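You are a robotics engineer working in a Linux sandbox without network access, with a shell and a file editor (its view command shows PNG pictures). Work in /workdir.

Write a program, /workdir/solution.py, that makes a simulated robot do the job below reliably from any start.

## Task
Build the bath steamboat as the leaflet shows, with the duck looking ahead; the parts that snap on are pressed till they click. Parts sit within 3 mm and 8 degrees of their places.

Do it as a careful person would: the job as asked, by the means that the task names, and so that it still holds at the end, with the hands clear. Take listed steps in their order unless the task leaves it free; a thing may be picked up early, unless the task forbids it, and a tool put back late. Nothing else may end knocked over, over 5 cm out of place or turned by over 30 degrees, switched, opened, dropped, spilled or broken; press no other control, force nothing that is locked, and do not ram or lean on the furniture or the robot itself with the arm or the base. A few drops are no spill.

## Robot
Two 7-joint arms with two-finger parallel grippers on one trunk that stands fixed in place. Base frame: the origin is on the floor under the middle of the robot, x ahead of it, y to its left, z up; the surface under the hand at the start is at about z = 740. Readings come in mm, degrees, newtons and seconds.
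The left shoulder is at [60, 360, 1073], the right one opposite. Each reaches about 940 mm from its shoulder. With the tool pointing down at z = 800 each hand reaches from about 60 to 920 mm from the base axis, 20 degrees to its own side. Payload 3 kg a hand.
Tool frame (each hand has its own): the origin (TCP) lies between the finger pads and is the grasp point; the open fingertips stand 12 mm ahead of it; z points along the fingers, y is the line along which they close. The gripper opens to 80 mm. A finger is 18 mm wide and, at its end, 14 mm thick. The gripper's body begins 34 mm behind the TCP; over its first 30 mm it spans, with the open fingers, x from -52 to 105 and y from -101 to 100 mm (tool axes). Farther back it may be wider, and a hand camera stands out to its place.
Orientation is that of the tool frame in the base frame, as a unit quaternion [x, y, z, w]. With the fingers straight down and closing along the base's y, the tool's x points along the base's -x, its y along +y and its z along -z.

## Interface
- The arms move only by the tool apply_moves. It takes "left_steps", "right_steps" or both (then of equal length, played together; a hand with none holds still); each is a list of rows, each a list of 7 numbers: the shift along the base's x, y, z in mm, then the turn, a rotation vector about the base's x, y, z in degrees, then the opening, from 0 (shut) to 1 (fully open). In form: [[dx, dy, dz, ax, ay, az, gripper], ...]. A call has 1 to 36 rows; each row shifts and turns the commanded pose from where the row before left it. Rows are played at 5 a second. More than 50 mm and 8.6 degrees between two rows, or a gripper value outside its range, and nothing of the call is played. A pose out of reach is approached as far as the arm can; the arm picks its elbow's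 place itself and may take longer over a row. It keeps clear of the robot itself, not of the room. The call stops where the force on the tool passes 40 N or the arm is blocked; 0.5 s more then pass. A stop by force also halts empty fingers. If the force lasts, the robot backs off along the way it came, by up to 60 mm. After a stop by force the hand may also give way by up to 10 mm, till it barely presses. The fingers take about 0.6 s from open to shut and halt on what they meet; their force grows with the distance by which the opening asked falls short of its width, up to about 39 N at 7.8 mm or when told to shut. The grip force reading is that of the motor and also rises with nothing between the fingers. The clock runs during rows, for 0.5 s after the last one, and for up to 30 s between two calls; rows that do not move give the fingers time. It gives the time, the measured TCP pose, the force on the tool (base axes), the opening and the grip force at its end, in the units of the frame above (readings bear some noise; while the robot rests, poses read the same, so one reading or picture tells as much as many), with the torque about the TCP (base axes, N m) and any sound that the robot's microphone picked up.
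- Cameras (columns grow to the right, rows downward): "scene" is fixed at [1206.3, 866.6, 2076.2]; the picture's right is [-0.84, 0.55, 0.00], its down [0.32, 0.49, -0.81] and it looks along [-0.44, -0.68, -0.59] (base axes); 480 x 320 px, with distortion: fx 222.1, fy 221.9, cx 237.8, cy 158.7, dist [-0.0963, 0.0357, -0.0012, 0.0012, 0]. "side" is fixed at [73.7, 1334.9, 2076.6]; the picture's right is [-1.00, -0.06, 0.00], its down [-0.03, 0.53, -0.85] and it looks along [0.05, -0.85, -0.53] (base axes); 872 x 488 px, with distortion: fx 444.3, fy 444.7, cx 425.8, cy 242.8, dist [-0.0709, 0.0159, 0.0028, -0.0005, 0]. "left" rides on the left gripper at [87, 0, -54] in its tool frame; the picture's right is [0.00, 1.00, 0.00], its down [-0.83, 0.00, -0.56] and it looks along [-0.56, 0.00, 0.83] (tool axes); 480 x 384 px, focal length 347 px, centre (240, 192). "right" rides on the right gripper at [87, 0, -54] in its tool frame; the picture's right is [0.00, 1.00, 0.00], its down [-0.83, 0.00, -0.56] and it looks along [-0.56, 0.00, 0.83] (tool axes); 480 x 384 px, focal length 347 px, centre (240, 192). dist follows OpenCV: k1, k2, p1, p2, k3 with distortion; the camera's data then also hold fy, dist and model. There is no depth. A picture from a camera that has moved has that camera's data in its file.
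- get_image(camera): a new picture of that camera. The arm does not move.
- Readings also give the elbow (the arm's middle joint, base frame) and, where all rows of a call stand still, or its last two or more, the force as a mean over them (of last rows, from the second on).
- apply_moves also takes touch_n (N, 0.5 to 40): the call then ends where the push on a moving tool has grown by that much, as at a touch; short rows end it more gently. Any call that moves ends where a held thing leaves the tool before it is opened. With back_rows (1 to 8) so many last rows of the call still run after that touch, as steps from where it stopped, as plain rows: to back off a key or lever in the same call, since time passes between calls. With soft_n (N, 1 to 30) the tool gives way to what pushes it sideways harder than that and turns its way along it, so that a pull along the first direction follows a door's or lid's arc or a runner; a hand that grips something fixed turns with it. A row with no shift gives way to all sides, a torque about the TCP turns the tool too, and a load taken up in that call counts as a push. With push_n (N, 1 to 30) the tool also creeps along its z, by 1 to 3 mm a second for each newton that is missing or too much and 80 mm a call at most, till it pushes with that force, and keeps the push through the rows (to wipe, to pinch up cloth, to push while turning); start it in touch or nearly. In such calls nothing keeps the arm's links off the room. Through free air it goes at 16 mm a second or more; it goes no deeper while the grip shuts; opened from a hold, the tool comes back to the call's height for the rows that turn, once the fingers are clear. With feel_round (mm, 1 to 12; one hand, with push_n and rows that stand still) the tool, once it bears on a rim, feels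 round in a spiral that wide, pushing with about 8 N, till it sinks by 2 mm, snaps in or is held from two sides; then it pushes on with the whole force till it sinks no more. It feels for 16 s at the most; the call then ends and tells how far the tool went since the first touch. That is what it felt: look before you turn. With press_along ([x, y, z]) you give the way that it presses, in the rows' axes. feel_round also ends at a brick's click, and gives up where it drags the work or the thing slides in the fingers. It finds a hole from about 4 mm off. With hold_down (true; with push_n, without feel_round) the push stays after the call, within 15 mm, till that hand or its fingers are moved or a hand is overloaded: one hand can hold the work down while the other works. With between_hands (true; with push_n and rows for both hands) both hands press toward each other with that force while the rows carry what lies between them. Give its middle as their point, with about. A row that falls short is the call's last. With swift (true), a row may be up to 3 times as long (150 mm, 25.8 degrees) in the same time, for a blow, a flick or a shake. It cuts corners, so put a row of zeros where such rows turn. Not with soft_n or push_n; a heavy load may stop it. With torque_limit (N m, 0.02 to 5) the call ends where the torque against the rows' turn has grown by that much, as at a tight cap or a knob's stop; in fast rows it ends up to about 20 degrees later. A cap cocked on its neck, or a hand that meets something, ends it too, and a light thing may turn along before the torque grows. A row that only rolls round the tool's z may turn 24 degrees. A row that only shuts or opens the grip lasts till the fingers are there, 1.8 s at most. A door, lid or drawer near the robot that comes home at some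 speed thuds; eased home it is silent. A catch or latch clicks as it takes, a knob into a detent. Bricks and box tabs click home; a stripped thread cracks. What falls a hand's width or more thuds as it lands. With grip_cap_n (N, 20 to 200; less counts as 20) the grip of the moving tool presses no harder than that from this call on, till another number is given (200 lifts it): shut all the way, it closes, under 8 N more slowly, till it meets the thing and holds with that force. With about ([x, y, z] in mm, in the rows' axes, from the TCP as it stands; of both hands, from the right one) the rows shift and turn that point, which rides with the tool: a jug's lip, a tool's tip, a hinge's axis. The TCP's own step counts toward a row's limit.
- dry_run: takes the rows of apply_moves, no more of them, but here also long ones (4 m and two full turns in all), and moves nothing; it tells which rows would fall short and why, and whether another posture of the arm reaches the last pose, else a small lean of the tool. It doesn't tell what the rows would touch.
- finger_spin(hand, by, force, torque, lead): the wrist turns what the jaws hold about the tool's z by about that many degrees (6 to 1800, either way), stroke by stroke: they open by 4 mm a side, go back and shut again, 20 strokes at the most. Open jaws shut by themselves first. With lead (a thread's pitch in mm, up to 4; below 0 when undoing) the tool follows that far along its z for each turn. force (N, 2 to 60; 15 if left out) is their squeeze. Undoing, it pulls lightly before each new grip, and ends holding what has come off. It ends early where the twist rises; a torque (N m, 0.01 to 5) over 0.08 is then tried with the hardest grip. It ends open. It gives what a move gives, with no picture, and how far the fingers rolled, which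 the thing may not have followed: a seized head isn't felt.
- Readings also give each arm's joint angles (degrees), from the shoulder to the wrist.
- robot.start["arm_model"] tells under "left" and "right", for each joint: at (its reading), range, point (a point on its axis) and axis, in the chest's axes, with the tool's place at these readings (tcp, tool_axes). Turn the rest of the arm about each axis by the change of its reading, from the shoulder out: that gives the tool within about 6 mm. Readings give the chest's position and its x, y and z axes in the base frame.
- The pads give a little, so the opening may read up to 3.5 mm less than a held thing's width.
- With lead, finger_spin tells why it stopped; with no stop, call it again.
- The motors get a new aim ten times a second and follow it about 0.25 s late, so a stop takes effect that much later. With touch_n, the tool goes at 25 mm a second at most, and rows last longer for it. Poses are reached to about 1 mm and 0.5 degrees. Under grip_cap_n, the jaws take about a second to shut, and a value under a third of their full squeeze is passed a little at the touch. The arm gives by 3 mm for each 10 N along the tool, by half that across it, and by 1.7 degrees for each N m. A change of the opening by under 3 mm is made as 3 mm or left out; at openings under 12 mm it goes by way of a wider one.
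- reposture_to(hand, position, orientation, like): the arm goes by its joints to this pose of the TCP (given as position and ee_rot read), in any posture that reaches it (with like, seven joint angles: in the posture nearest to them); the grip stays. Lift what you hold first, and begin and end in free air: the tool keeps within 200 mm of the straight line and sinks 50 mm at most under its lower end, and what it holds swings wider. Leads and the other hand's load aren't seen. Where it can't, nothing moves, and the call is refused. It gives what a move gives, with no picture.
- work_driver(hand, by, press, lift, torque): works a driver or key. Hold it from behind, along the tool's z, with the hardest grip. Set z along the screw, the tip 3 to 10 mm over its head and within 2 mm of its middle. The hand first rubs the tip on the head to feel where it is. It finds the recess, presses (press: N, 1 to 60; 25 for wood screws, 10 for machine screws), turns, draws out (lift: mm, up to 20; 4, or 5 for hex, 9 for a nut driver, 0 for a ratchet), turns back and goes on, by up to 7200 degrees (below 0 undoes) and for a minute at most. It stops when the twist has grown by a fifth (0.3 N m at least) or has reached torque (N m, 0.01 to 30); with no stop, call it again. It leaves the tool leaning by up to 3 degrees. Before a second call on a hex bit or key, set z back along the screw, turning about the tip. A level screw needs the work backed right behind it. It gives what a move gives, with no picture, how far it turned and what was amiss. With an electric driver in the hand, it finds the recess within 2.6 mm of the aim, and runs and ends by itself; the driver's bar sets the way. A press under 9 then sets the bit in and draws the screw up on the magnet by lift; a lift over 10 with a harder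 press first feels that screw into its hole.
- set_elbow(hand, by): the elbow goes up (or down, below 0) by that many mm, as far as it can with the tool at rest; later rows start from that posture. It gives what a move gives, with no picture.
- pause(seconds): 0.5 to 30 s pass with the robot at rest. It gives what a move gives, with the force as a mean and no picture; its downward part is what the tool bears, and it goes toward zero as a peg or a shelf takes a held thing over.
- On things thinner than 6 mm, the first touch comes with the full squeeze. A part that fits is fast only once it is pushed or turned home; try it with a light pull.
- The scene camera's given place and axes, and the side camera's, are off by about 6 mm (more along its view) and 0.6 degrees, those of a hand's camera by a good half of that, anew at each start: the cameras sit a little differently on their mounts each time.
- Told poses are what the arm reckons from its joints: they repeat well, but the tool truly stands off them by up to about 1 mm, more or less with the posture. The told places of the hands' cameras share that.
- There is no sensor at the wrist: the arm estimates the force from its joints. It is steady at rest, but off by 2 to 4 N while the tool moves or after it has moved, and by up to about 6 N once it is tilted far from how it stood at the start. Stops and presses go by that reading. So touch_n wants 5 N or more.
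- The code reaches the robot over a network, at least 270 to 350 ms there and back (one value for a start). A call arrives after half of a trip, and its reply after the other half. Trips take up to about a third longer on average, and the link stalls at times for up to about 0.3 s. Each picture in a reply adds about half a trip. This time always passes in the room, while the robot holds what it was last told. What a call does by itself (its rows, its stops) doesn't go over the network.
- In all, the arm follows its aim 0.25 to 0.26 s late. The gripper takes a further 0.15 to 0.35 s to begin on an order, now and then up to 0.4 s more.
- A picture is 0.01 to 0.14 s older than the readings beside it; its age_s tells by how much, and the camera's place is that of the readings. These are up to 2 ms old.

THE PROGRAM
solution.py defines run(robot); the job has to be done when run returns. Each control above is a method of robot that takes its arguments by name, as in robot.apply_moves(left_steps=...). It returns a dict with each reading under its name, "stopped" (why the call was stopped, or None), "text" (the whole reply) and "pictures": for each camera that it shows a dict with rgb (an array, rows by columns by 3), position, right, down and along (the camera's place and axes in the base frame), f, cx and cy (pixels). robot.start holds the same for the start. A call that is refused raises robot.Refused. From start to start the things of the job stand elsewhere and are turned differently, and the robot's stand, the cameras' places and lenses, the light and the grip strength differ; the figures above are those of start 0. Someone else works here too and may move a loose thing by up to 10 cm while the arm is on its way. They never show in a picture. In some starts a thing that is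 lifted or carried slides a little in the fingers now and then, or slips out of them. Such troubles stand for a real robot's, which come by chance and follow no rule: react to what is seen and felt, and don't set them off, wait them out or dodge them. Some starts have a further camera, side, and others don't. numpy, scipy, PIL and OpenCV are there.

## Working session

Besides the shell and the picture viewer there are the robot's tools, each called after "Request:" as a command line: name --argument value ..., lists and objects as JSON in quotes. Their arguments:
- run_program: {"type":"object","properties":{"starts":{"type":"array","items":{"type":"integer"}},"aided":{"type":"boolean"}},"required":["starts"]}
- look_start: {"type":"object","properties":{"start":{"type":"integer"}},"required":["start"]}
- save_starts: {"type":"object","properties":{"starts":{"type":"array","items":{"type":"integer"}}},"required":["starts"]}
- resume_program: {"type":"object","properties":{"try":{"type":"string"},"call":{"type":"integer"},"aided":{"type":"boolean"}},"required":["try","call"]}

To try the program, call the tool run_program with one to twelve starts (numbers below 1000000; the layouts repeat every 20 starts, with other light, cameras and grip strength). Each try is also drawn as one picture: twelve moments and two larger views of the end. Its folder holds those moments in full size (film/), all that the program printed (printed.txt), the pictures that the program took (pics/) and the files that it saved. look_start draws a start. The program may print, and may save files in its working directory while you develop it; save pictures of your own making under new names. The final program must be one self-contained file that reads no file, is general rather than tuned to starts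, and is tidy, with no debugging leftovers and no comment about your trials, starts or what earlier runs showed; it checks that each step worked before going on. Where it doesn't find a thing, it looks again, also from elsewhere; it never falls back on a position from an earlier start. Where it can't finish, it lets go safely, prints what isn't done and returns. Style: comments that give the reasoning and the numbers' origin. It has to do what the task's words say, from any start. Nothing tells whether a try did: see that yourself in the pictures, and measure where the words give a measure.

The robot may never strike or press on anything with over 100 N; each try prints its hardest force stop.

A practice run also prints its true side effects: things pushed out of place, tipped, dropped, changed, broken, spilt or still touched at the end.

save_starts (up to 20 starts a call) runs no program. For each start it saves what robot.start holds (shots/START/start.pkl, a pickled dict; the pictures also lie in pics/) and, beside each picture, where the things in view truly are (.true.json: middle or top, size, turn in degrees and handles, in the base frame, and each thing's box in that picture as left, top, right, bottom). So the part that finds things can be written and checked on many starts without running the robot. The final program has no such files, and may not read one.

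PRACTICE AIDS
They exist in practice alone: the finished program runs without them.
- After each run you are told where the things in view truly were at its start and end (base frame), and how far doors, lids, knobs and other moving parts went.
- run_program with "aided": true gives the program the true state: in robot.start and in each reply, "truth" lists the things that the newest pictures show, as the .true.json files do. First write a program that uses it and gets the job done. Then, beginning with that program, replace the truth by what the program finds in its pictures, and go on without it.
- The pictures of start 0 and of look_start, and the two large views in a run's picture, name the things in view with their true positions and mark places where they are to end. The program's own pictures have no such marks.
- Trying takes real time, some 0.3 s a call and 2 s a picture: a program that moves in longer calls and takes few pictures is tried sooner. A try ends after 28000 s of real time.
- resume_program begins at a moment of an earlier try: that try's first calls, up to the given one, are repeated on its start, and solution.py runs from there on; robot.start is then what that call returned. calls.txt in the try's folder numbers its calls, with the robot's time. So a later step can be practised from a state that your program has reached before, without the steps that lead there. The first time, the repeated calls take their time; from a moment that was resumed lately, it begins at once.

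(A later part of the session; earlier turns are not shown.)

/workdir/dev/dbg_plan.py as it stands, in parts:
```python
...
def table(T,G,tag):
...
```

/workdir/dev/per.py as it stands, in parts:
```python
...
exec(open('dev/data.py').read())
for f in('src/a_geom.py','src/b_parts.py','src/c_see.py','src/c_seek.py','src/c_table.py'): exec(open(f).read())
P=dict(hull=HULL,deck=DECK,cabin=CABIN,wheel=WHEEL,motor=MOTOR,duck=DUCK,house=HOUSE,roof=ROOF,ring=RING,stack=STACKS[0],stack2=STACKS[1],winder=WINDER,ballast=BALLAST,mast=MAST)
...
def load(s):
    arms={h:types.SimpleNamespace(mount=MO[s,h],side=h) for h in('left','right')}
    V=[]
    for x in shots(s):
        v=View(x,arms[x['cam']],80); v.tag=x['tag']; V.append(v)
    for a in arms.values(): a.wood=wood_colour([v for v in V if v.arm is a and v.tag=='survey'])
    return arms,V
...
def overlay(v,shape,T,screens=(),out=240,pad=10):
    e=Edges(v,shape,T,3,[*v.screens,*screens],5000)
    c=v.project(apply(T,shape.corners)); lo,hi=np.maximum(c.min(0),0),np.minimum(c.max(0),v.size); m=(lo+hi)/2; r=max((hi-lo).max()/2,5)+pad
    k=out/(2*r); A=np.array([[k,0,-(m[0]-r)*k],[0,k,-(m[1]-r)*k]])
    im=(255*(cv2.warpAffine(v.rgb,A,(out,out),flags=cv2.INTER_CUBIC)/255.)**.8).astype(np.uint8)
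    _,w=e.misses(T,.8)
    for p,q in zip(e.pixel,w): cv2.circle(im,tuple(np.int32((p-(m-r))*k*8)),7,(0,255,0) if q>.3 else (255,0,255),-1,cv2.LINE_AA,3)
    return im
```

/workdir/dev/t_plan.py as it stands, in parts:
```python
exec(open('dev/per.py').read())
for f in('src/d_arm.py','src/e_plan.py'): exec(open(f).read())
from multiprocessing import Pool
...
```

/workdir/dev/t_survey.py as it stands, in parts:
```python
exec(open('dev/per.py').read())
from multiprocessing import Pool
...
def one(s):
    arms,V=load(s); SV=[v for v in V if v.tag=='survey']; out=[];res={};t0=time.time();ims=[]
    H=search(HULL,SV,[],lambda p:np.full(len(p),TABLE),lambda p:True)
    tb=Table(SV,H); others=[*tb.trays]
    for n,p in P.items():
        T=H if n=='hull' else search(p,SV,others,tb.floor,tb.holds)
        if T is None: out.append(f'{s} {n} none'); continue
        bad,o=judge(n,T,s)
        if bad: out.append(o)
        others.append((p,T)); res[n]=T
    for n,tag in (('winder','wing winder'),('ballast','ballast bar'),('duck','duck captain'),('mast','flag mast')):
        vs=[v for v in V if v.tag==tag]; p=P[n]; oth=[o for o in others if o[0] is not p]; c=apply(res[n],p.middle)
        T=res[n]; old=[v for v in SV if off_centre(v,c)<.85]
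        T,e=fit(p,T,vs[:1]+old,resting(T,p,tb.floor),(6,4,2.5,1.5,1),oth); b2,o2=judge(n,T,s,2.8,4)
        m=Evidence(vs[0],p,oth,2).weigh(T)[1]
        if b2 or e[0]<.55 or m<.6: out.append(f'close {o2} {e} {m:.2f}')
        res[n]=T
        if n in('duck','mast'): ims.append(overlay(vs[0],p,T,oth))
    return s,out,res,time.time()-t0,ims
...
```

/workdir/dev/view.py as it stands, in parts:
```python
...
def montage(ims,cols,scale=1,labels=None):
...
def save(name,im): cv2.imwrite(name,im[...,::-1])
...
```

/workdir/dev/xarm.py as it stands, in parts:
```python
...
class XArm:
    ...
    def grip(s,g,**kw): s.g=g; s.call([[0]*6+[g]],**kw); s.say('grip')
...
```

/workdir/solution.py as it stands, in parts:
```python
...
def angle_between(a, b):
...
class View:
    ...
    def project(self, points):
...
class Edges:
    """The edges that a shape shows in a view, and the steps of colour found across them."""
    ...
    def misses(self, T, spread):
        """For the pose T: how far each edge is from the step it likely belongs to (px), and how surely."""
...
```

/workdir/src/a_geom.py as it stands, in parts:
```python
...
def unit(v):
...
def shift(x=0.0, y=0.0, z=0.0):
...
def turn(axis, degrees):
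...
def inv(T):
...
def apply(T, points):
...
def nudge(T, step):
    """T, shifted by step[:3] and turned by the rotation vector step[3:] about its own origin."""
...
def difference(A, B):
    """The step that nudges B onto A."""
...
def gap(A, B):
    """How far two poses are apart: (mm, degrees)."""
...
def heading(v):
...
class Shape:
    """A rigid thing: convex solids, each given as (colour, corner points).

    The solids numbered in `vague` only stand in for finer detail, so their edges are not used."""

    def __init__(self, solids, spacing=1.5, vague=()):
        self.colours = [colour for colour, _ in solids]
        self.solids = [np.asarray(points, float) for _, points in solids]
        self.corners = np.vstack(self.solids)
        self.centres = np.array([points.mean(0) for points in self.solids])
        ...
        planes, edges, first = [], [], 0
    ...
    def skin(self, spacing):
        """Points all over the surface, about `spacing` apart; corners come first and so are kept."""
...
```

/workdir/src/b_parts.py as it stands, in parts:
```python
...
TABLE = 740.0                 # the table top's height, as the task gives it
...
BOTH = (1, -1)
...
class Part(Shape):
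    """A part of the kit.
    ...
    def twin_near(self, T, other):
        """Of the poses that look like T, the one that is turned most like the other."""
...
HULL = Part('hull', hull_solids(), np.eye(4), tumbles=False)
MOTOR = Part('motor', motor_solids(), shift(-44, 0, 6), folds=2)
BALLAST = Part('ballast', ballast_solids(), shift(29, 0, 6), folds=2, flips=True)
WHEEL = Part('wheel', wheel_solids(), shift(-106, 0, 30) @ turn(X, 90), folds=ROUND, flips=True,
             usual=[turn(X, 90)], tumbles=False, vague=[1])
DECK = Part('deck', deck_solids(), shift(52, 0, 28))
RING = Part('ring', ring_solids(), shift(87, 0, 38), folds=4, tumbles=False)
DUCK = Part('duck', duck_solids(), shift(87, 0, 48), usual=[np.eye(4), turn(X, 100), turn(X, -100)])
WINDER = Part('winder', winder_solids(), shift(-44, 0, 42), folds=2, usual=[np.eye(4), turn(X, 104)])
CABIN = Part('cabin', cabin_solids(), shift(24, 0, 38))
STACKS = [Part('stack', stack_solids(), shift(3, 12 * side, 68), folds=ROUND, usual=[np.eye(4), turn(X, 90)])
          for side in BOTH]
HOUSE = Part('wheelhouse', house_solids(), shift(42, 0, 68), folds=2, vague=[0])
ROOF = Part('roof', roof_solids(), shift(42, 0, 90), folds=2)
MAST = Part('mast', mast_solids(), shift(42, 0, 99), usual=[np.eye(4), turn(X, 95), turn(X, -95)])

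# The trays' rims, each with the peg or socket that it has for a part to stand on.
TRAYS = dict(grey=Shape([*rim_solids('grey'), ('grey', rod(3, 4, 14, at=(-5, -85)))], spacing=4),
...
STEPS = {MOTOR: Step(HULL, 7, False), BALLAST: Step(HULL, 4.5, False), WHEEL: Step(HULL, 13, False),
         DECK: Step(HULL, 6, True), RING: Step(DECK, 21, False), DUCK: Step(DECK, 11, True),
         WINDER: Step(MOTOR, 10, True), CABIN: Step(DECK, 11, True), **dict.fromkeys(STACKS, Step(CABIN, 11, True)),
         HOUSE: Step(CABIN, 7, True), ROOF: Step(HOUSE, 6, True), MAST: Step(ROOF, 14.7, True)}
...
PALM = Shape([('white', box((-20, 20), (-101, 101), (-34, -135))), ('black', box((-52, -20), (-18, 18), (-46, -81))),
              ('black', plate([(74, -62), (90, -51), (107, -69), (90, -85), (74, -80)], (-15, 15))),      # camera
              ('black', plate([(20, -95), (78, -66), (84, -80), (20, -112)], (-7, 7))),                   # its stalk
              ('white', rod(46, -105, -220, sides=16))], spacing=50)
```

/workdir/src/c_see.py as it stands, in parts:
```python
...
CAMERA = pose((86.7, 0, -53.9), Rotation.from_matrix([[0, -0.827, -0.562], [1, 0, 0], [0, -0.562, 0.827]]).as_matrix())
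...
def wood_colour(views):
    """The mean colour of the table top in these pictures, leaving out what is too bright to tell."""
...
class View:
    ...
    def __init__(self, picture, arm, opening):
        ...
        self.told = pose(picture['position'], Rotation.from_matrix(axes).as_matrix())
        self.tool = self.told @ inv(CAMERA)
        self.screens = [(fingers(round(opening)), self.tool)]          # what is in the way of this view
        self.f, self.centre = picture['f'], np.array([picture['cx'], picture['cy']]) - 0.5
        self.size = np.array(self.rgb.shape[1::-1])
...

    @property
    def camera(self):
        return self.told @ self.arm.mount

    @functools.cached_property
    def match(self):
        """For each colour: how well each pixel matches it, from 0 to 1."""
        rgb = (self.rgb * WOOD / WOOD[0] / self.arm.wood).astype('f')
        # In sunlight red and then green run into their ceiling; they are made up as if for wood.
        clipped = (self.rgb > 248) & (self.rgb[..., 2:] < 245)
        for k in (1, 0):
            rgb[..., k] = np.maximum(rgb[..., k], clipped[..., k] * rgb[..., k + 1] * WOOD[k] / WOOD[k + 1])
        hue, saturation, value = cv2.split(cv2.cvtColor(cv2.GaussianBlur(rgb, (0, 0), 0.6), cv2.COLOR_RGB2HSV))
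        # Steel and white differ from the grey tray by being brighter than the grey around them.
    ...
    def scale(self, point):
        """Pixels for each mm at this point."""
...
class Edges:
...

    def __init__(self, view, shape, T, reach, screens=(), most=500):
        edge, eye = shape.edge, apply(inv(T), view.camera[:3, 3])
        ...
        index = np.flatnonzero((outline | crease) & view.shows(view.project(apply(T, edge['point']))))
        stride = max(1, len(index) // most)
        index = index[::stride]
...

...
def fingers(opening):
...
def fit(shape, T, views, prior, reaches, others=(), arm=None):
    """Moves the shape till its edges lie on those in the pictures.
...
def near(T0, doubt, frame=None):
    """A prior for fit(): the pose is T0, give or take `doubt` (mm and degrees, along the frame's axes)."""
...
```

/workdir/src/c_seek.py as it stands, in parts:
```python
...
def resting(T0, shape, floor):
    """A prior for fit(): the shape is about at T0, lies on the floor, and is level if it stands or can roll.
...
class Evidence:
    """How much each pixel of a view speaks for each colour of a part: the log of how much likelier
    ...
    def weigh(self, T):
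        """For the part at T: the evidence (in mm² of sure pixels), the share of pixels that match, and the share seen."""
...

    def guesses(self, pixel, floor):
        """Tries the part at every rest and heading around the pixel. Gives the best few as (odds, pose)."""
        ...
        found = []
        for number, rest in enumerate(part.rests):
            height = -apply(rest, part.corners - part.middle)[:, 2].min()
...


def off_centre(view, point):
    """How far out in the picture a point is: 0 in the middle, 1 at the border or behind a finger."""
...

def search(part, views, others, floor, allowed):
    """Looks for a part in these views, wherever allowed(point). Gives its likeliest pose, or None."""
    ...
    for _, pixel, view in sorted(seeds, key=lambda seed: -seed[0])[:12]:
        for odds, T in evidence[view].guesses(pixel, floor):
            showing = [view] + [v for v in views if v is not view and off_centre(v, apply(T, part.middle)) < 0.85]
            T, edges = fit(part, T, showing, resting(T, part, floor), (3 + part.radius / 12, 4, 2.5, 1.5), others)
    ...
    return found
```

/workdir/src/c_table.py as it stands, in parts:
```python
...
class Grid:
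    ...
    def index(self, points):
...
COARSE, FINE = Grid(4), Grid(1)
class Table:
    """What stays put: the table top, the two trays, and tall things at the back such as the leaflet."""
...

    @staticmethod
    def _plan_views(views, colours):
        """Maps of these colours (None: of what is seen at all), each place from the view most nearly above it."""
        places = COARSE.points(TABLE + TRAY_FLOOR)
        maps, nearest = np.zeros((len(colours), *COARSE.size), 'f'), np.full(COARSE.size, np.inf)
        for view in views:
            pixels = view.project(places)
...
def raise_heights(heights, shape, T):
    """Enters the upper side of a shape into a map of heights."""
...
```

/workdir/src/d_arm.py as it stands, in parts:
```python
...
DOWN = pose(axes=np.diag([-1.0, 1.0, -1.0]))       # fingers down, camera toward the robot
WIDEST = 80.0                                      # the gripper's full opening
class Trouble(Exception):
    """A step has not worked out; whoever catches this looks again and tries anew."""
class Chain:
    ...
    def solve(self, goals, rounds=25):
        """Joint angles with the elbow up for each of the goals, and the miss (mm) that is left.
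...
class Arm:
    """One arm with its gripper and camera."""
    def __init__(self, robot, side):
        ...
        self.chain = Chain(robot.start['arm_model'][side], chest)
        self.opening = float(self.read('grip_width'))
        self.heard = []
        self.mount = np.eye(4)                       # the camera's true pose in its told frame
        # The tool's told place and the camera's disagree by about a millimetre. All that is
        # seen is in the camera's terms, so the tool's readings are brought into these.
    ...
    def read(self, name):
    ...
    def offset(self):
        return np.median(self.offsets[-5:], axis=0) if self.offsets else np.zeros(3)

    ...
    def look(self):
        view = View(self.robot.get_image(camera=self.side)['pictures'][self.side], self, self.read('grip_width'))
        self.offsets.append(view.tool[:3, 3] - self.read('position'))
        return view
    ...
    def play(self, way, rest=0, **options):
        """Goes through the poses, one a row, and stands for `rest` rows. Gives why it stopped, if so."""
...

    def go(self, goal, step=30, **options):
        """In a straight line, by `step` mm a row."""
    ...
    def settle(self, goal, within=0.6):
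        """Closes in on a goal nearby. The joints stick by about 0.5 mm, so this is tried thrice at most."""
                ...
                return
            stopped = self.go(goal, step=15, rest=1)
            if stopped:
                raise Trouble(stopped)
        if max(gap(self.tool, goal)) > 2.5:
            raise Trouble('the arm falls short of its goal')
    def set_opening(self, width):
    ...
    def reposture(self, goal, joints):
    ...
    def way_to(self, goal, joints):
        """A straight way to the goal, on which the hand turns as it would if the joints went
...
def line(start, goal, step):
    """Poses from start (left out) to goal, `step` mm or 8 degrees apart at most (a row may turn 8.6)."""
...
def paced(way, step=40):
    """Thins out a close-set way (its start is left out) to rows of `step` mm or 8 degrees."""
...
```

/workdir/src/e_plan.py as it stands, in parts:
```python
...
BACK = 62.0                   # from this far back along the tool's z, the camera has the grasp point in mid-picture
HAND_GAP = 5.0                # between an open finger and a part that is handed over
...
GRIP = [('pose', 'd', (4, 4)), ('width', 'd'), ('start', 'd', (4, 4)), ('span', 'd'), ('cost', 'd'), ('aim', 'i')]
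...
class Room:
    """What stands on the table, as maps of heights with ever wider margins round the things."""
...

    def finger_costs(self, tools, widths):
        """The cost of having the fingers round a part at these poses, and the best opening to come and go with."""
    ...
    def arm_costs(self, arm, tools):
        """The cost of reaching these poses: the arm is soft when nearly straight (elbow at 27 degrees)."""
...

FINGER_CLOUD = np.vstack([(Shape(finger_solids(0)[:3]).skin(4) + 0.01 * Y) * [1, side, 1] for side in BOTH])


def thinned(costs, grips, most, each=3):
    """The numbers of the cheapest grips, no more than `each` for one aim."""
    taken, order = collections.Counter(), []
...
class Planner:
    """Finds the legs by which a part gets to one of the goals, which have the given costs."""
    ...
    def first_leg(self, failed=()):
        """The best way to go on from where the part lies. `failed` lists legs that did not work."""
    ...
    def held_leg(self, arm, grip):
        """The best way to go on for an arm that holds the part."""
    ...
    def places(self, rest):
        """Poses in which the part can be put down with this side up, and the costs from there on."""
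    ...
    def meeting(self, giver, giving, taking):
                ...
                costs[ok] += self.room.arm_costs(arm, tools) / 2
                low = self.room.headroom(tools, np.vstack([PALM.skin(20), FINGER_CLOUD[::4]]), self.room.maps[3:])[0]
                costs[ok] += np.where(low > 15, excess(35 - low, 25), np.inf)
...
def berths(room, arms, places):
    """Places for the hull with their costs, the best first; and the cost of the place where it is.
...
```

```bash
cd /workdir && python - <<'E'
import re
def sub(f,a,b,n=1):
    s=open(f).read(); assert s.count(a)>=1,(f,a); open(f,'w').write(s.replace(a,b) if n==0 else s.replace(a,b,n))
# View with the arm's level
sub('src/c_see.py',"""        self.tool = self.told @ inv(CAMERA)
        self.screens = [(fingers(round(opening)), self.tool)]          # what is in the way of this view
""","""        self.opening = round(float(opening))
""")
sub('src/c_see.py',"""    @property
    def camera(self):
        return self.told @ self.arm.mount
""","""    @property
    def camera(self):
        return self.arm.level @ self.told @ self.arm.mount

    @property
    def tool(self):
        return self.arm.level @ self.told @ inv(CAMERA)

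    @property
    def screens(self):
        \"\"\"What is always in the way of this view.\"\"\"
        return [(fingers(self.opening), self.tool)]
""")
sub('src/c_see.py',"def __init__(self, view, shape, T, reach, screens=(), most=500):","def __init__(self, view, shape, T, reach, screens=()):")
sub('src/c_see.py',"stride = max(1, len(index) // most)","stride = max(1, len(index) // shape.samples)")
sub('src/a_geom.py','''so their edges are not used."""
''','''so their edges are not used."""
    samples = 500                # about so many points of its edges are looked at in a picture
''')
sub('src/b_parts.py',"""# The trays' rims,""",'''
@functools.lru_cache(2)
class Boat(Part):
    """The hull with these parts on it, to be looked for and fitted as one."""
    samples = 1200

    def __init__(self, *parts):
        self.parts = HULL, *parts
        Part.__init__(self, 'boat', [(colour, apply(part.seat, solid)) for part in self.parts
                                     for colour, solid in zip(part.colours, part.solids)], np.eye(4), tumbles=False)

    def _sample_edges(self, *_):
        def seated(part, key):
            values = part.edge[key]
            return values if values.ndim == 1 else values @ part.seat[:3, :3].T + part.seat[:3, 3] * (key == 'point')
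        self.edge = {key: np.concatenate([seated(part, key) for part in self.parts]) for key in HULL.edge}


# The trays' rims,''')
sub('src/c_seek.py',"def guesses(self, pixel, floor):","def guesses(self, pixel, floor, fallen):")
sub('src/c_seek.py',"for number, rest in enumerate(part.rests):","for number, rest in enumerate(part.rests if fallen else part.rests[:part.usual]):")
sub('src/c_seek.py',"def search(part, views, others, floor, allowed):","def search(part, views, others, floor, allowed, fallen=True):")
sub('src/c_seek.py',"guesses(pixel, floor):\n            showing","guesses(pixel, floor, fallen):\n            showing")
sub('src/d_arm.py',"""        self.mount = np.eye(4)                       # the camera's true pose in its told frame
""","""        self.part = self.grip = None                 # what the hand holds, and how
        self.mount = np.eye(4)                       # the camera's true pose in its told frame
        self.level = np.eye(4)                       # the shift by which this arm sees the table at TABLE
        self.wood = None                             # the table's colour to this camera
""")
sub('src/d_arm.py',"return np.median(self.offsets[-5:], axis=0) if self.offsets else np.zeros(3)","return np.median(self.offsets[-5:] or [np.zeros(3)], axis=0) + self.level[:3, 3]")
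sub('src/d_arm.py',"self.offsets.append(view.tool[:3, 3] - self.read('position'))","self.offsets.append((view.told @ inv(CAMERA))[:3, 3] - self.read('position'))")
sub('dev/per.py',"mount=MO[s,h],side=h","mount=MO[s,h],side=h,level=np.eye(4)")
sub('dev/per.py',"[*v.screens,*screens],5000)","[*v.screens,*screens])")
sub('dev/t_survey.py',"tb.floor,tb.holds)","tb.floor,tb.holds,False)")
E
cat > src/f_scene.py <<'E'


# ======================================================================================
# Keeping track of where everything is
# ======================================================================================

CLEAR = 28.0                  # air under the hand and its load while it travels
CLOSE = (6, 4, 2.5, 1.5, 1)   # the reaches of a fit to a thing whose place is known to a few mm
# The big and plain parts are looked for first, so that they can't be taken for the small ones.
SEARCH_ORDER = [DECK, CABIN, WHEEL, MOTOR, DUCK, HOUSE, ROOF, RING, *STACKS, WINDER, BALLAST, MAST]
# Rounds of looks over one arm's half of the table: the camera's x, its ys, its height and its lean outward.
SURVEYS = [(690, (490, 290, 90), 400, 7), (780, (580, 400, 220, 40), 340, 0), (560, (500, 300, 100), 330, 25)]
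CAMERA_LEAN = 34              # the camera looks this far off the tool's z


def aimed(target, yaw, pitch, distance):
    """The tool's pose from which its camera has the target in mid-picture."""
    R = turn(Z, yaw) @ turn(Y, -pitch) @ DOWN
    return shift(*(target - apply(R @ CAMERA, distance * Z))) @ R


class Scene:
    """The arms, the table and the places of the parts, with the looks that keep these up to date."""

    def __init__(self, robot):
        self.arms = [Arm(robot, side) for side in ('left', 'right')]
        self.table = None
        self.places = {}            # of all parts but those that are held or lost
        self.sights = {}            # for each loose part, views that show it as it lies now
        self.built = []

    def things(self, *without):
        return [(part, T) for part, T in self.places.items() if part not in without]

    def screens(self, *without):
        """All that may hide a part, but for the fingers of the hand that looks."""
        held = [(arm.part, arm.tool @ inv(arm.grip.pose)) for arm in self.arms if arm.part not in (None, *without)]
        return self.table.trays + self.things(*without) + held

    def room(self, *without):
        return Room(self.table, self.things(*without))

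    def other(self, arm):
        return self.arms[self.arms[0] is arm]

    def floor(self, points):
        """The height of what a loose part would lie on at these points: table, tray or boat."""
        if self.boat_heights is None:
            self.boat_heights = np.zeros(FINE.size)
            raise_heights(self.boat_heights, Boat(*self.built), self.places[HULL])
        return np.maximum(self.table.floor(points), self.boat_heights[FINE.index(points)])

    def set_boat(self, T):
        self.places.update({part: T @ part.seat for part in (HULL, *self.built)})
        self.boat_heights = None

    def set_loose(self, part, T, views):
        corners = apply(T, part.corners)
        self.places[part] = shift(z=max(0, (self.table.floor(corners) - corners[:, 2]).max())) @ T
        self.sights[part] = [view for view in views if off_centre(view, apply(T, part.middle)) < 0.85][:4]

    # ---- Getting about ----

    def park(self, arm):
        """Beside the robot, where the other arm never comes."""
        goal = shift(420, 540 * np.sign(arm.chain.shoulder[1]), TABLE + 280) @ DOWN
        if gap(arm.tool, goal)[0] > 20:
            self.travel(arm, goal)

    def fly(self, arm, goal):
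        if not self.other(arm).part:
            self.park(self.other(arm))
        self.travel(arm, goal)

    def travel(self, arm, goal):
        """Takes the hand to a pose in free air: straight up, across above everything, and straight down."""
        joints = arm.chain.solve(goal[None])[0][0]
        way = arm.way_to(goal, joints)
        if self.table:
            load = apply(inv(arm.grip.pose), arm.part.skin(10)) if arm.part else np.zeros((0, 3))
            needed = way[:, 2, 3] + CLEAR - self.room().clearance(way, load)
            # No dips on the way, and some lead, since the arm cuts corners.
            needed = cv2.dilate(needed[:, None], np.ones((5, 1)))[:, 0]
            arch = np.minimum(np.maximum.accumulate(needed), np.maximum.accumulate(needed[::-1])[::-1])
            way[:, 2, 3] = np.maximum(way[:, 2, 3], arch)
        step = 25 if arm.part else 40
        rows = [*line(arm.tool, way[0], step), way[0], *paced(way, step), way[-1], *line(way[-1], goal, step)]
        arm.must(arm.play(rows, rest=1))
        if max(gap(arm.tool, goal)) > 5:             # the arm's own choice of elbow has led it into a limit
            arm.go(shift(z=60) @ arm.tool)
            arm.reposture(shift(z=60) @ way[-1], joints)
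        arm.settle(goal, within=2)

    def look_at(self, arms, target, distance, aims):
        """A view of the target by the first of the aims (yaw from the arm's bearing, pitch) that is easy to reach."""
        room, choices = self.room(), []
        for arm in arms:
            bearing = heading(target - arm.chain.shoulder)
            inward = np.sign(arm.chain.shoulder[1])
            tools = np.array([aimed(target, bearing + inward * yaw, pitch, distance) for yaw, pitch in aims])
            tools[:, 2, 3] += np.maximum(CLEAR - room.clearance(tools), 0)
            costs = room.arm_costs(arm, tools) + 0.5 * np.arange(len(aims))
            choices.append((costs.min(), arm, tools[costs.argmin()]))
        cost, arm, tool = min(choices, key=lambda choice: choice[0])
        if np.isinf(cost):
            return []
        self.fly(arm, tool)
        return [arm.look()]

    # ---- Looking for things ----

    def survey(self, x, ys, height, lean):
        views = []
        for arm, side in zip(self.arms, BOTH):
            arm.opening = arm.opening if arm.part else WIDEST
            for y in ys:
                R = turn(Y, -lean) @ turn(Z, 90 * side) @ turn(Y, CAMERA_LEAN) @ DOWN
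                self.fly(arm, shift(x, y * side, TABLE + height) @ R @ shift(*-CAMERA[:3, 3]))
                views.append(arm.look())
            if arm.wood is None:
                arm.wood = wood_colour(views[-len(ys):])
        return views

    def open_eyes(self):
        """Finds the hull, sets both cameras true on it, and finds all the rest."""
        views = []
        for survey in SURVEYS:
            views += self.survey(*survey)
            hull = search(HULL, views, [], lambda points: np.full(len(points), TABLE), lambda point: True)
            if hull is not None:
                break
        else:
            raise Trouble('the hull is not to be seen')
        self.table = Table(views, hull)
        self.set_boat(hull)
        for arm in self.arms[::-1]:
            # Views from three sides tell an error of the camera's mount from an error of the hull's place.
            own = [view for yaw in (-80, 0, 90) for view in self.look_at(
                [arm], apply(hull, HULL.middle), 260, [(yaw, 0), (yaw, 15), (yaw, -15), (yaw / 2, 15), (yaw / 2, 30)])]
            own += [view for view in views if view.arm is arm and off_centre(view, hull[:3, 3]) < 1]
            hull = fit(HULL, hull, own, near(hull, [20, 20, 3, 0.5, 0.5, 10]), (8, 8, 5, 3, 2, 1.5, 1.5), arm=arm)[0]
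            arm.level = shift(z=TABLE - hull[2, 3])
            hull = arm.level @ hull
        self.table = Table(views, hull)
        self.set_boat(hull)
        for part in SEARCH_ORDER:
            self.seek(part, views, fallen=False)
        self.find_lost()

    def seek(self, part, views, fallen=True):
        if part is HULL:
            T = search(Boat(*self.built), views, self.screens(HULL, *self.built), self.table.floor, self.table.holds)
            if T is not None:
                self.set_boat(T)
        else:
            T = search(part, views, self.screens(part), self.floor, self.table.holds, fallen)
            if T is not None:
                self.set_loose(part, T, views)
        return T is not None

    def outlooks(self, spot):
        """Ever wider sets of new views: first round the spot where a thing was last, then of the whole table."""
        if spot is not None:
            arms = [arm for arm in self.arms if not arm.part]
            for aims in ([(0, -25), (60, -25), (0, -10), (0, 10), (0, 25)], [(90, -10), (-70, -10), (45, 10), (-40, 20)]):
                yield self.look_at(arms, spot * (X + Y) + TABLE * Z, 300, aims)
        for survey in SURVEYS:
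            yield self.survey(*survey)

    def find(self, part, spot=None, views=()):
        """Looks for a part that is not where it was thought to be."""
        for views in itertools.chain([views], self.outlooks(spot)):
            if views and self.seek(part, views):
                return
        raise Trouble(f'the {part.name} is not to be seen')

    def find_lost(self):
        for part in SEARCH_ORDER:
            if part not in self.places and all(arm.part is not part for arm in self.arms):
                self.find(part)

    # ---- Following things whose place is about known ----

    def follow(self, part, view):
        """Brings a loose part's place up to date with a new view. Gives whether it is still there."""
        views, others = [view, *self.sights[part]], self.screens(part)
        T, edges = fit(part, self.places[part], views, resting(self.places[part], part, self.floor), CLOSE, others)
        matched = Evidence(view, part, others, view.scale(T[:3, 3])).weigh(T)[1]
        log('follow', part, T, self.places[part], edges, matched, view=view, others=others)
        if edges[0] > 0.4 and matched > 0.5:
            self.set_loose(part, T, views)
            return True
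        return False

    def follow_boat(self, view, *without):
        """The same for the boat."""
        boat, others, T = Boat(*self.built), self.screens(HULL, *self.built, *without), self.places[HULL]
        upright = shift(*T[:2, 3], TABLE) @ turn(Z, heading(T[:3, 0]))
        for reaches in (CLOSE[1:], (14, 10, 8, *CLOSE)):
            T, edges = fit(boat, upright, [view], near(upright, [10, 10, 0.7, 0.3, 0.3, 6]), reaches, others)
            log('boat', boat, T, upright, edges, 0, view=view, others=others)
            if edges[0] > 0.45:
                self.set_boat(T)
                return True
        return False

    def follow_held(self, arm, view):
        """Sees how the part lies in the hand now; it may have turned as the fingers closed, or have slid since."""
        part, others = arm.part, [(fingers(round(float(self.other(arm).read('grip_width')))), self.other(arm).tool)]
        evidence = Evidence(view, part, others, view.scale(view.tool[:3, 3]))
        best, found = 0, None
        for x, z, angle in [(0, 0, 0), *itertools.product((0, -6, 6), (0, 6), (0, -15, 15, -32, 32))]:
            T = view.tool @ shift(x, 0, z) @ turn(Y, angle) @ inv(arm.grip.pose)
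            T, edges = fit(part, T, [view], near(T, [2.5, 1, 2.5, 4, 8, 4], view.tool), CLOSE, others)
            matched = evidence.weigh(T)[1]
            log('held', part, T, view.tool @ inv(arm.grip.pose), edges, matched, view=view, others=others)
            if edges[0] * matched > best:
                best, found = edges[0] * matched, T
            if best > 0.42:
                break
        if best < 0.25:
            raise Trouble(f'the {part.name} is not seen in the hand')
        arm.grip.pose = inv(found) @ view.tool
E
cat > src/g_job.py <<'E'


# ======================================================================================
# The job
# ======================================================================================

TOUCH = 8.0                   # N that count as a touch; the reading is off by up to 4 N in motion
GIVE = 0.7                    # mm by which the aim has to run ahead of the tool for each N of push


class Job(Scene):

    def approach(self, arm, goal):
        """The last stretch to a grip, in a straight line and ready to stop at a touch."""
        before = goal @ shift(z=-14)
        arm.must(arm.go(before, step=12, touch_n=TOUCH + 4))
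        arm.settle(before)
        arm.go(goal, step=3, touch_n=TOUCH, rest=1)
        log('approach', difference(arm.tool, goal), arm.reading['stopped'])
        if gap(arm.tool, goal)[0] > 2.5:
            raise Trouble('the fingers meet something on their way to the part')

    def close(self, arm, part, grip, T):
        """Shuts the fingers on a part that is at T."""
        arm.set_opening(0)
        width = arm.read('grip_width')
        log('close', width, grip.width)
        if not grip.width - 4.5 < width < grip.width + 3:
            raise Trouble(f'the fingers have closed to {width:.0f} mm, not on the {part.name}')
        # Closing brings the part to the middle and squares it, but does not move it along the pads.
        off = (inv(T @ grip.start) @ arm.tool)[:3, 3] * (X + Z)
        arm.part, arm.grip = part, np.rec.array([tuple(grip)], dtype=GRIP)[0]
        arm.grip.pose = grip.pose @ shift(*off)
        self.places.pop(part, None)

    def let_go(self, arm, opening, back=BACK):
        arm.set_opening(opening)
        arm.part = None
        arm.must(arm.play([*line(arm.tool, arm.tool @ shift(z=-12), 4), *line(arm.tool @ shift(z=-12), arm.tool @ shift(z=-back), 15)], rest=1))

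    def pick(self, part, goals, failed):
        """Takes a part from where it lies. Gives the arm that holds it."""
        def cost_now(leg):
            coming = np.rec.array([tuple(leg.grip)], dtype=GRIP)
            coming.pose, coming.width = coming.start, coming.span
            return self.room(part).costs([leg.arm], self.places[part][None], coming).min()

        for _ in range(5):
            leg = Planner(self.room(part), self.arms, part, self.places[part], *goals()).first_leg(failed)
            log('plan', part, leg, self.places[part])
            if leg.arm is None:
                raise Trouble(f'no way is seen to take the {part.name}')
            arm, planned = leg.arm, cost_now(leg)
            self.park(self.other(arm))
            arm.opening = min(leg.grip.span + 30, WIDEST)
            hover = self.places[part] @ leg.grip.start @ shift(z=-BACK)
            self.fly(arm, hover)
            view = arm.look()
            if not (self.follow_boat(view) if part is HULL else self.follow(part, view)):
                self.find(part, self.places[part][:3, 3], [view])
                continue
            goal = self.places[part] @ leg.grip.start
            if cost_now(leg) < planned + 1.5 and max(gap(goal @ shift(z=-BACK), hover)) < 15:
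                break
        else:
            raise Trouble(f'the {part.name} does not stay where it is seen')
        failed.append(leg)
        arm.set_opening(self.room(part).finger_costs(goal[None], np.array([leg.grip.span]))[1][0])
        arm.go(goal @ shift(z=-BACK))
        self.approach(arm, goal)
        self.close(arm, part, leg.grip, self.places[part])
        top = shift(z=40) @ arm.tool
        arm.must(arm.play([*line(arm.tool, shift(z=15) @ arm.tool, 4), *line(shift(z=15) @ arm.tool, top, 12)], rest=1))
        self.follow_held(arm, arm.look())
        failed.pop()
        return arm

    def hand_over(self, giver, planner, grip):
        part, taker = giver.part, self.other(giver)
        meeting, cost = planner.meeting(giver, giver.grip.pose, grip.pose)
        self.fly(giver, meeting @ giver.grip.pose)
        first = giver.look()
        self.follow_held(giver, first)
        T = giver.tool @ inv(giver.grip.pose)
        taker.opening = min(grip.width + 2 * HAND_GAP + 20, WIDEST)
        self.fly(taker, T @ grip.pose @ shift(z=-BACK - 100))
        for back in (BACK, 28):
            taker.must(taker.go(T @ grip.pose @ shift(z=-back), step=20, rest=1))
            view = taker.look()
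            T0 = T
            T, edges = fit(part, T, [view, first], near(T, [3, 3, 3, 4, 4, 4]), CLOSE, first.screens)
            log('hand', part, T, T0, edges, 0, view=view, others=first.screens)
            if back == BACK:
                taker.set_opening(grip.width + 2 * HAND_GAP)
        self.approach(taker, T @ grip.pose)
        self.close(taker, part, grip, T)
        self.let_go(giver, giver.grip.width + 2 * HAND_GAP, BACK + 100)
        self.park(giver)
        self.follow_held(taker, taker.look())
        return taker

    def put_down(self, arm, T):
        part = arm.part
        self.fly(arm, shift(z=45) @ T @ arm.grip.pose)
        self.follow_held(arm, arm.look())
        goal = T @ arm.grip.pose
        arm.must(arm.go(shift(z=10) @ goal, step=10, touch_n=TOUCH + 4))
        arm.settle(shift(z=10) @ goal)
        arm.go(shift(z=-1.5) @ goal, step=2, touch_n=6, rest=1)
        T = arm.tool @ inv(arm.grip.pose)
        log('put', part, difference(arm.tool, goal), arm.reading['stopped'])
        opening = self.room().finger_costs(arm.tool[None], np.array([arm.grip.width]))[1][0]
        self.set_boat(T) if part is HULL else self.set_loose(part, T, [])
        self.let_go(arm, opening)
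        view = arm.look()
        if not (self.follow_boat(view) if part is HULL else self.follow(part, view)):
            self.find(part, T[:3, 3], [view])

    def seat_seen(self, part, view):
        """Where a part belongs, going by the boat and more closely by the part that it goes onto."""
        if not self.follow_boat(view):
            raise Trouble('the boat is not where it was')
        host = STEPS[part].host
        T = self.places[host]
        if host is not HULL:
            T, edges = fit(host, T, [view], near(T, [0.7, 0.7, 0.2, 0.2, 0.2, 1.5]), CLOSE[2:], self.screens(host))
            log('host', host, T, self.places[host], edges, 0, view=view, others=self.screens(host))
        return T @ inv(host.seat) @ part.seat

    def put_on(self, arm, seat):
        """Brings the held part to its seat and, if it is one that snaps, presses it home."""
        part, step = arm.part, STEPS[arm.part]
        self.fly(arm, shift(z=step.depth + 35) @ seat @ arm.grip.pose)
        for height in (12, 3):
            view = arm.look()
            self.follow_held(arm, view)
            seat = part.twin_near(self.seat_seen(part, view), seat)
            goal = seat @ arm.grip.pose
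            arm.must(arm.go(shift(z=step.depth + height) @ goal, step=8, touch_n=TOUCH + 4))
            arm.settle(shift(z=step.depth + height) @ goal, within=0.5)
        for x, y in [(0, 0), (1.5, 0), (-1.5, 0), (0, 1.5), (0, -1.5), (3, 0), (-3, 0)]:
            tried = shift(*(x * unit(np.cross(goal[:3, 1], Z)) + y * unit(goal[:3, 1] * (X + Y)))) @ goal
            arm.settle(shift(z=step.depth + 2.5) @ tried, within=0.5)
            del arm.heard[:]
            arm.go(shift(z=-1 if step.snaps else 0) @ tried, step=2, touch_n=TOUCH if step.snaps else 6, rest=1)
            left = arm.tool[2, 3] - goal[2, 3]
            log('peck', part, (x, y), difference(arm.tool, tried), arm.read('wrist_force'), arm.heard)
            if left < step.depth - 3:
                break
            arm.go(shift(z=step.depth + 2.5 - left) @ arm.tool)
        else:
            raise Trouble(f'the {part.name} does not go in')
        for force in (26, 34) * step.snaps:
            if 'snap' not in arm.heard:
                self.press(arm, arm.tool[2, 3] - goal[2, 3], force)
                log('press', part, force, difference(arm.tool, goal), arm.read('wrist_force'), arm.heard)
        opening = self.room().finger_costs(goal[None], np.array([arm.grip.width]))[1][0]
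        self.let_go(arm, opening)
        self.places[part] = seat
        view = arm.look()
        seat = part.twin_near(self.seat_seen(part, view), seat)
        T, edges = fit(part, seat, [view], near(seat, [2, 2, 2, 3, 3, 8]), CLOSE, self.screens(part))
        log('seated', part, T, seat, edges, 0, view=view, others=self.screens(part))
        self.built.append(part)
        self.set_boat(self.places[HULL])

    def press(self, arm, left, force):
        start = arm.tool
        aim = shift(z=-left - force * GIVE - 4) @ start
        if not arm.go(aim, step=2, touch_n=force):
            arm.play([nudge(arm.tool, difference(arm.tool, aim))])        # the aim goes back to where the tool is

    def bring(self, part, goals):
        """Takes a part to one of the goals, with as many changes of grip as that needs."""
        failed = []
        for _ in range(6):
            arm = self.pick(part, goals, failed)
            for _ in range(3):
                planner = Planner(self.room(), self.arms, part, arm.tool @ inv(arm.grip.pose), *goals())
                leg = planner.held_leg(arm, arm.grip)
                log('plan', part, leg, arm.tool @ inv(arm.grip.pose))
                if leg.kind != 'hand':
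                    break
                arm = self.hand_over(arm, planner, leg.goal)
            if leg.kind == 'home':
                return self.put_down(arm, shift(z=1) @ leg.goal) if part is HULL else self.put_on(arm, leg.goal)
            if leg.kind != 'table':
                raise Trouble(f'the {part.name} is held awkwardly')
            self.put_down(arm, leg.goal)
        raise Trouble(f'no good grip on the {part.name} is found')

    def build(self):
        self.open_eyes()
        room = self.room(HULL)
        spots, costs, stay = berths(room, self.arms, self.places)
        if Planner(room, self.arms, HULL, self.places[HULL], spots, costs).first_leg().cost < stay:
            self.bring(HULL, lambda: (spots, costs))
        for part in STEPS:
            self.bring(part, lambda: (self.places[HULL] @ part.seat @ part.twins,))
        for arm in self.arms:
            self.park(arm)


def run(robot):
    Job(robot).build()
E
python - <<'E'
def sub(f,a,b,n=1):
    s=open(f).read(); assert s.count(a)>=1,(f,a); open(f,'w').write(s.replace(a,b) if n==0 else s.replace(a,b,n))
sub('src/d_arm.py',"""    def go(self, goal""",'''    @staticmethod
    def must(stopped):
        if stopped:
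            raise Trouble(stopped)

    def go(self, goal''')
sub('src/d_arm.py',"""            stopped = self.go(goal, step=15, rest=1)
            if stopped:
                raise Trouble(stopped)
""","""            self.must(self.go(goal, step=15, rest=1))
""")
sub('src/e_plan.py',"""    def finger_costs(self""",'''    def clearance(self, tools, load=np.zeros((0, 3))):
        """How far the hand and its load are above all that stands within 50 mm of them."""
        points = np.vstack([HAND_CLOUD, load]) @ tools[:, :3, :3].transpose(0, 2, 1) + tools[:, None, :3, 3]
        return (points[..., 2] - np.maximum(self.wide[COARSE.index(points)], TABLE)).min(1)

    def finger_costs(self''')
sub('src/e_plan.py',"""for side in BOTH])


def thinned""","""for side in BOTH])
HAND_CLOUD = np.vstack([PALM.skin(20), fingers(WIDEST).corners, fingers(0).corners])


def thinned""")
sub('src/e_plan.py',"np.vstack([PALM.skin(20), FINGER_CLOUD[::4]]), self.room.maps[3:]","HAND_CLOUD, self.room.maps[3:]")
E
cat tmp/plan6_19.txt | tail -6
```

```text
12 (56s) stay 17.1 c0.3 [620.  60.] -90 | ballast:l table c7.3 w50 -0 | duck:r hand c13.6 w36 48 tw13 m1.5@114 w27 home0.1 | stack:r table c10.2 w44 15 | stack:r hand c3.4 w17 -0 m1.3@66 w18 home0.0 | stack:r table c9.2 w44 -15 | stack:r hand c3.4 w17 -0 m1.3@66 w18 home0.1 | mast:r hand c11.6 w13 -32 tw40 m2.1@97 w6 home0.0
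13 (39s) stay 13.1 c0.4 [620.   0.] -90 | ballast:l table c10.0 w50 -9 tw13 | duck:r hand c7.6 w36 -14 m1.5@108 w27 home0.1 | stack:r hand c4.3 w17 -23 m1.5@111 w18 home0.0 | stack:r table c11.6 w44 -16 tw13 | stack:r hand c3.4 w17 -0 m1.1@66 w18 home0.1 | mast:r table c13.1 w70 -19 tw13 | mast:r hand c3.4 w13 -2 m1.5@92 w6 home0.0
14 (53s) stay 5.7 c1.1 [620. -40.] -90 | duck:r hand c8.2 w36 -4 m1.5@108 w27 home0.1 | winder:l hand c5.8 w14 14 m1.3@71 w5 home0.0 | stack:r table c9.5 w44 -15 | stack:r hand c3.4 w17 0 m1.0@66 w18 home0.0 | stack:r table c9.6 w44 0 | stack:r hand c3.4 w17 0 m1.0@66 w18 home0.1 | mast:r hand c5.0 w13 12 m1.5@56 w6 home0.0
15 (56s) stay 7.3 c0.4 [620.  60.] -90 | duck:r table c8.4 w36 -28 | winder:l hand c5.5 w34 -25 m1.5@106 w5 home0.0 | stack:r table c13.4 w44 38 | stack:r hand c3.4 w17 0 m1.0@62 w18 home0.0 | stack:r table c14.4 w17 -22 tw40 | stack:r hand c3.4 w17 -0 m1.0@62 w18 home0.1 | mast:r hand c4.1 w13 -11 m1.5@99 w6 home0.0
16 (49s) stay 8.1 c1.3 [620. -80.] -90 | ballast:l table c8.8 w50 6 tw6 | duck:r hand c5.4 w36 46 m1.7@114 w27 home0.3 | winder:l hand c5.0 w14 -3 m1.2@71 w5 home0.0 | cabin:l table c8.7 w46 -37 tw13 | stack:r table c9.0 w44 22 | stack:r hand c3.4 w17 -0 m1.0@66 w18 home0.0 | stack:r hand c4.3 w17 -8 m1.0@64 w18 home0.1 | mast:r hand c7.3 w13 -10 m1.2@55 w6 home0.0
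17 (46s) stay 14.9 c0.5 [620. -40.] -90 | ballast:l table c7.3 w50 -2 | duck:r hand c7.8 w36 49 m1.5@109 w27 home0.1 | winder:l hand c5.1 w14 -3 m1.2@71 w5 home0.0 | stack:r table c11.1 w44 -15 tw13 | stack:r hand c3.4 w17 -0 m1.0@66 w18 home0.0 | stack:r hand c8.5 w17 38 m1.6@63 w18 home0.1 | mast:r table c13.3 w70 -19 tw6 | mast:r hand c4.2 w13 -10 m1.2@66 w6 home0.0
```

```bash
cd /workdir && cat > dev/debug.py <<'E'


# ---- development only ----
import pickle, time, traceback
np.set_printoptions(precision=1, suppress=True, linewidth=250)
_D = dict(n=0, truth=[], time=0, crops=[], t0=time.time(), pic=-1, rec=[])
_NAMES = {'hull':'boat hull','ballast':'ballast bar','motor':'clockwork motor','wheel':'paddle wheel','mast':'flag mast','ring':'life ring','winder':'wing winder','deck':'boat deck','cabin':'boat cabin','stack':'smokestack','wheelhouse':'wheelhouse','roof':'wheelhouse roof','duck':'duck captain','boat':'boat hull'}
class _Spy:
    def __init__(s, r): s.r = r; s.start = r.start; s.Refused = r.Refused
    def __getattr__(s, name):
        def call(**kw):
            reply = getattr(s.r, name)(**kw); _D['n'] += 1; _D['time'] = reply.get('time', _D['time'])
            if name == 'get_image': _D['truth'] = reply.get('truth') or []
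            if reply.get('heard'): _say('   heard', reply['heard'])
            st = reply.get('stopped')
            if st and 'as much as was asked' not in st: _say('   STOP', st[:150])
            return reply
        return call
def _say(*a):
    with open('log.txt', 'a') as f: print(f"{_D['n']:3d} {_D['time']:4.0f}s", *a, file=f)
def _crop(v, shape, T, others, out=200):
    e = Edges(v, shape, T, 3, [*v.screens, *others])
    c = v.project(apply(T, shape.corners)); lo, hi = np.maximum(c.min(0), 0), np.minimum(c.max(0), v.size); m = (lo + hi) / 2; r = max((hi - lo).max() / 2, 5) + 14
    k = out / (2 * r); A = np.array([[k, 0, -(m[0] - r) * k], [0, k, -(m[1] - r) * k]])
    im = (255 * (cv2.warpAffine(v.rgb, A, (out, out), flags=cv2.INTER_CUBIC) / 255.) ** .8).astype(np.uint8)
    if len(e.pixel):
        for p, q in zip(e.pixel, e.misses(T, .8)[1]): cv2.circle(im, tuple(np.int32((p - (m - r)) * k * 8)), 6, (0, 255, 0) if q > .3 else (255, 0, 255), -1, cv2.LINE_AA, 3)
    return cv2.imencode('.jpg', im, [1, 90])[1]
def _vs_truth(part, T):
    c = apply(T, (HULL if part.name == 'boat' else part).middle); ts = [t for t in _D['truth'] if t['name'] == _NAMES[part.name]]
    if not ts: return ''
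    t = min(ts, key=lambda t: np.linalg.norm(c - t['centre']))
    return f"| err {c - t['centre']} yaw {(heading(T[:3, 0]) - t['yaw'] + 90) % 180 - 90:.0f} tilt {angle_between(T[:3, 2], Z):.0f}/{t['tilt']}"
def log(kind, *a, view=None, others=()):
    if view is not None:
        part, T, T0, edges, matched = a
        d = difference(T, T0); d[:3] = apply(T, part.middle) - apply(T0, part.middle)
        if kind == 'held': d = np.r_[d[:3] @ view.tool[:3, :3], d[3:] @ view.tool[:3, :3]]
        _say(kind, part.name, view.arm.side[0], d, 'e', np.round(edges * 100).astype(int), f'm{matched * 100:.0f}', _vs_truth(part, T))
        _D['crops'].append((_D['n'], kind, part.name, _crop(view, part, T, others)))
        _D['rec'].append(dict(n=_D['n'], kind=kind, name=part.name, T=T, T0=T0, camera=view.camera, tool=view.tool, opening=view.opening, side=view.arm.side, wood=view.arm.wood, truth=_D['truth'], others=[(getattr(s, 'name', None), P) for s, P in others]))
    elif kind == 'plan':
        part, leg, T = a
        if leg.arm is None: return _say('plan', part.name, 'NONE', T[:3, 3], T[2, :3])
        t = T @ leg.grip.start
        _say('plan', part.name, leg.arm.side[0], leg.kind, f'c{leg.cost:.1f} w{leg.grip.width:.0f} tilt{angle_between(t[:3, 2], -Z):.0f} tw{gap(leg.grip.start, leg.grip.pose)[1]:.0f}', 'at', T[:3, 3].round(), f"real {time.time() - _D['t0']:.0f}s")
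    else:
        _say(kind, *[x.name if isinstance(x, Part) else (x or '')[:40] if x is None or isinstance(x, str) else x for x in a])
_run = run
def run(robot):
    try: _run(_Spy(robot))
    except Exception: _say(traceback.format_exc()); print(traceback.format_exc()[-500:])
    finally: pickle.dump((_D['crops'], _D['rec']), open('crops.pkl', 'wb')); _say('END real', time.time() - _D['t0'], 'cpu', time.process_time())
E
cat > build.sh <<'E'
#!/bin/sh
# build.sh dev [extra files] | build.sh final
if [ "$1" = final ]; then cat src/*.py | grep -v '^ *log(' > solution.py
else shift; cat src/*.py "$@" dev/debug.py > solution.py; fi
python -m py_compile solution.py && wc -l solution.py
E
cat > dev/crops.py <<'E'
import pickle,sys,cv2
sys.path.insert(0,'dev'); from view import montage,save
C=pickle.load(open(sys.argv[1]+'/crops.pkl','rb'))[0]
cond=sys.argv[2] if len(sys.argv)>2 else 'True'
C=[c for c in C if eval(cond,dict(n=c[0],kind=c[1],name=c[2]))]
save('tmp/v.png',montage([cv2.imdecode(c[3],1) for c in C],int(sys.argv[3]) if len(sys.argv)>3 else 8,float(sys.argv[4]) if len(sys.argv)>4 else 1,[f'{c[0]} {c[1]} {c[2]}' for c in C])); print(len(C))
E
chmod +x build.sh; ./build.sh dev; tail -2 tmp/plan6_19.txt
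```

```text
1873 solution.py
18 (47s) stay 4.3 c0.6 [640.   0.] -120 | ballast:l table c7.3 w50 0 | duck:r hand c7.1 w36 50 m1.7@112 w27 home0.1 | winder:l hand c8.9 w14 -14 m1.4@70 w5 home0.0 | stack:r table c8.4 w44 -7 | stack:r hand c3.4 w17 0 m1.0@66 w18 home0.0 | stack:r hand c3.4 w17 0 m1.0@66 w18 home0.1 | mast:r table c15.2 w70 -8 tw13 | mast:r hand c4.6 w13 -17 m1.5@90 w6 home0.0
19 (44s) stay 8.2 c1.7 [620. -80.] -90 | ballast:l home c5.5 w20 -2 | duck:r hand c7.0 w36 54 m1.6@111 w27 home0.3 | winder:r hand c7.4 w14 17 m1.1@70 w5 home0.0 | stack:r table c10.7 w44 -23 tw13 | stack:r hand c3.4 w17 0 m1.0@66 w18 home0.0 | stack:r hand c3.5 w17 0 m1.0@66 w18 home0.1 | mast:r table c9.8 w13 10 | mast:r hand c3.3 w13 -7 m1.4@59 w6 home0.0
```

Request:
run_program --starts '[0]' --aided true

```text
start 0: the program ran to its end; ended at 218 s after 87 calls; force stops 0; side effects: bt ballast is still touched; picture: runs/012_start0/film.png
truly, at the start (base frame, mm): boat hull middle [740.0, -13.0, 760.0], turned 79.0 degrees; ballast bar middle [710.0, 370.0, 752.0], turned -90.0 degrees; clockwork motor middle [710.0, 285.0, 767.0], turned -90.0 degrees; paddle wheel middle [780.0, 374.0, 770.0], turned -90.0 degrees; flag mast middle [854.0, -368.0, 750.0], turned 14.0 degrees; life ring middle [740.0, -267.0, 749.0], turned 9.0 degrees; wing winder middle [598.0, 97.0, 746.0], turned -55.0 degrees; boat deck middle [637.0, 302.0, 759.0], turned -90.0 degrees; boat cabin middle [790.0, 227.0, 764.0], turned -76.0 degrees; smokestack middle [846.0, -130.0, 749.0], turned -148.0 degrees; smokestack middle [838.0, -204.0, 753.0], turned -6.0 degrees; wheelhouse middle [554.0, -249.0, 754.0], turned 16.0 degrees; wheelhouse roof middle [752.0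, -348.0, 756.0], turned 127.0 degrees; duck captain middle [679.0, -297.0, 756.0], turned -46.0 degrees; boat tray middle [715.0, -285.0, 749.0], turned -90.0 degrees; boat fittings tray middle [715.0, 305.0, 746.0], turned -90.0 degrees
truly, at the end (base frame, mm): boat hull middle [660.0, -21.0, 760.0], turned -135.0 degrees; ballast bar middle [710.0, 370.0, 792.0], turned -90.0 degrees; clockwork motor middle [692.0, 10.0, 769.0], turned 45.0 degrees; paddle wheel middle [780.0, 374.0, 770.0], turned -90.0 degrees; flag mast middle [854.0, -368.0, 750.0], turned 14.0 degrees; life ring middle [740.0, -267.0, 749.0], turned 9.0 degrees; wing winder middle [598.0, 97.0, 746.0], turned -55.0 degrees; boat deck middle [637.0, 302.0, 759.0], turned -90.0 degrees; boat cabin middle [790.0, 227.0, 764.0], turned -76.0 degrees; smokestack middle [846.0, -130.0, 749.0], turned -148.0 degrees; smokestack middle [838.0, -204.0, 753.0], turned -6.0 degrees; wheelhouse middle [554.0, -249.0, 754.0], turned 16.0 degrees; wheelhouse roof middle [752.0, -348.0, 756.0], turned 127.0 degrees; duck captain middle [679.0, -297.0, 756.0], turned -46.0 degrees; boat fittings tray middle [715.0, 305.0, 746.0], turned -90.0 degrees; faucet body middle [775.0, 425.0, 628.0], turned -90.0 degrees
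line 1871, in run
    try: _run(_Spy(robot))
         ~~~~^^^^^^^^^^^^^
  File "solution.py", line 1820, in run
    Job(robot).build()
    ~~~~~~~~~~~~~~~~^^
  File "solution.py", line 1814, in build
    self.bring(part, lambda: (self.places[HULL] @ part.seat @ part.twins,))
    ~~~~~~~~~~^^^^^^^^^^^^^^^^^^^^^^^^^^^^^^^^^^^^^^^^^^^^^^^^^^^^^^^^^^^^^
  File "solution.py", line 1803, in bring
    raise Trouble(f'the {part.name} is held awkwardly')
<run_path>.Trouble: the ballast is held awkwardly
```

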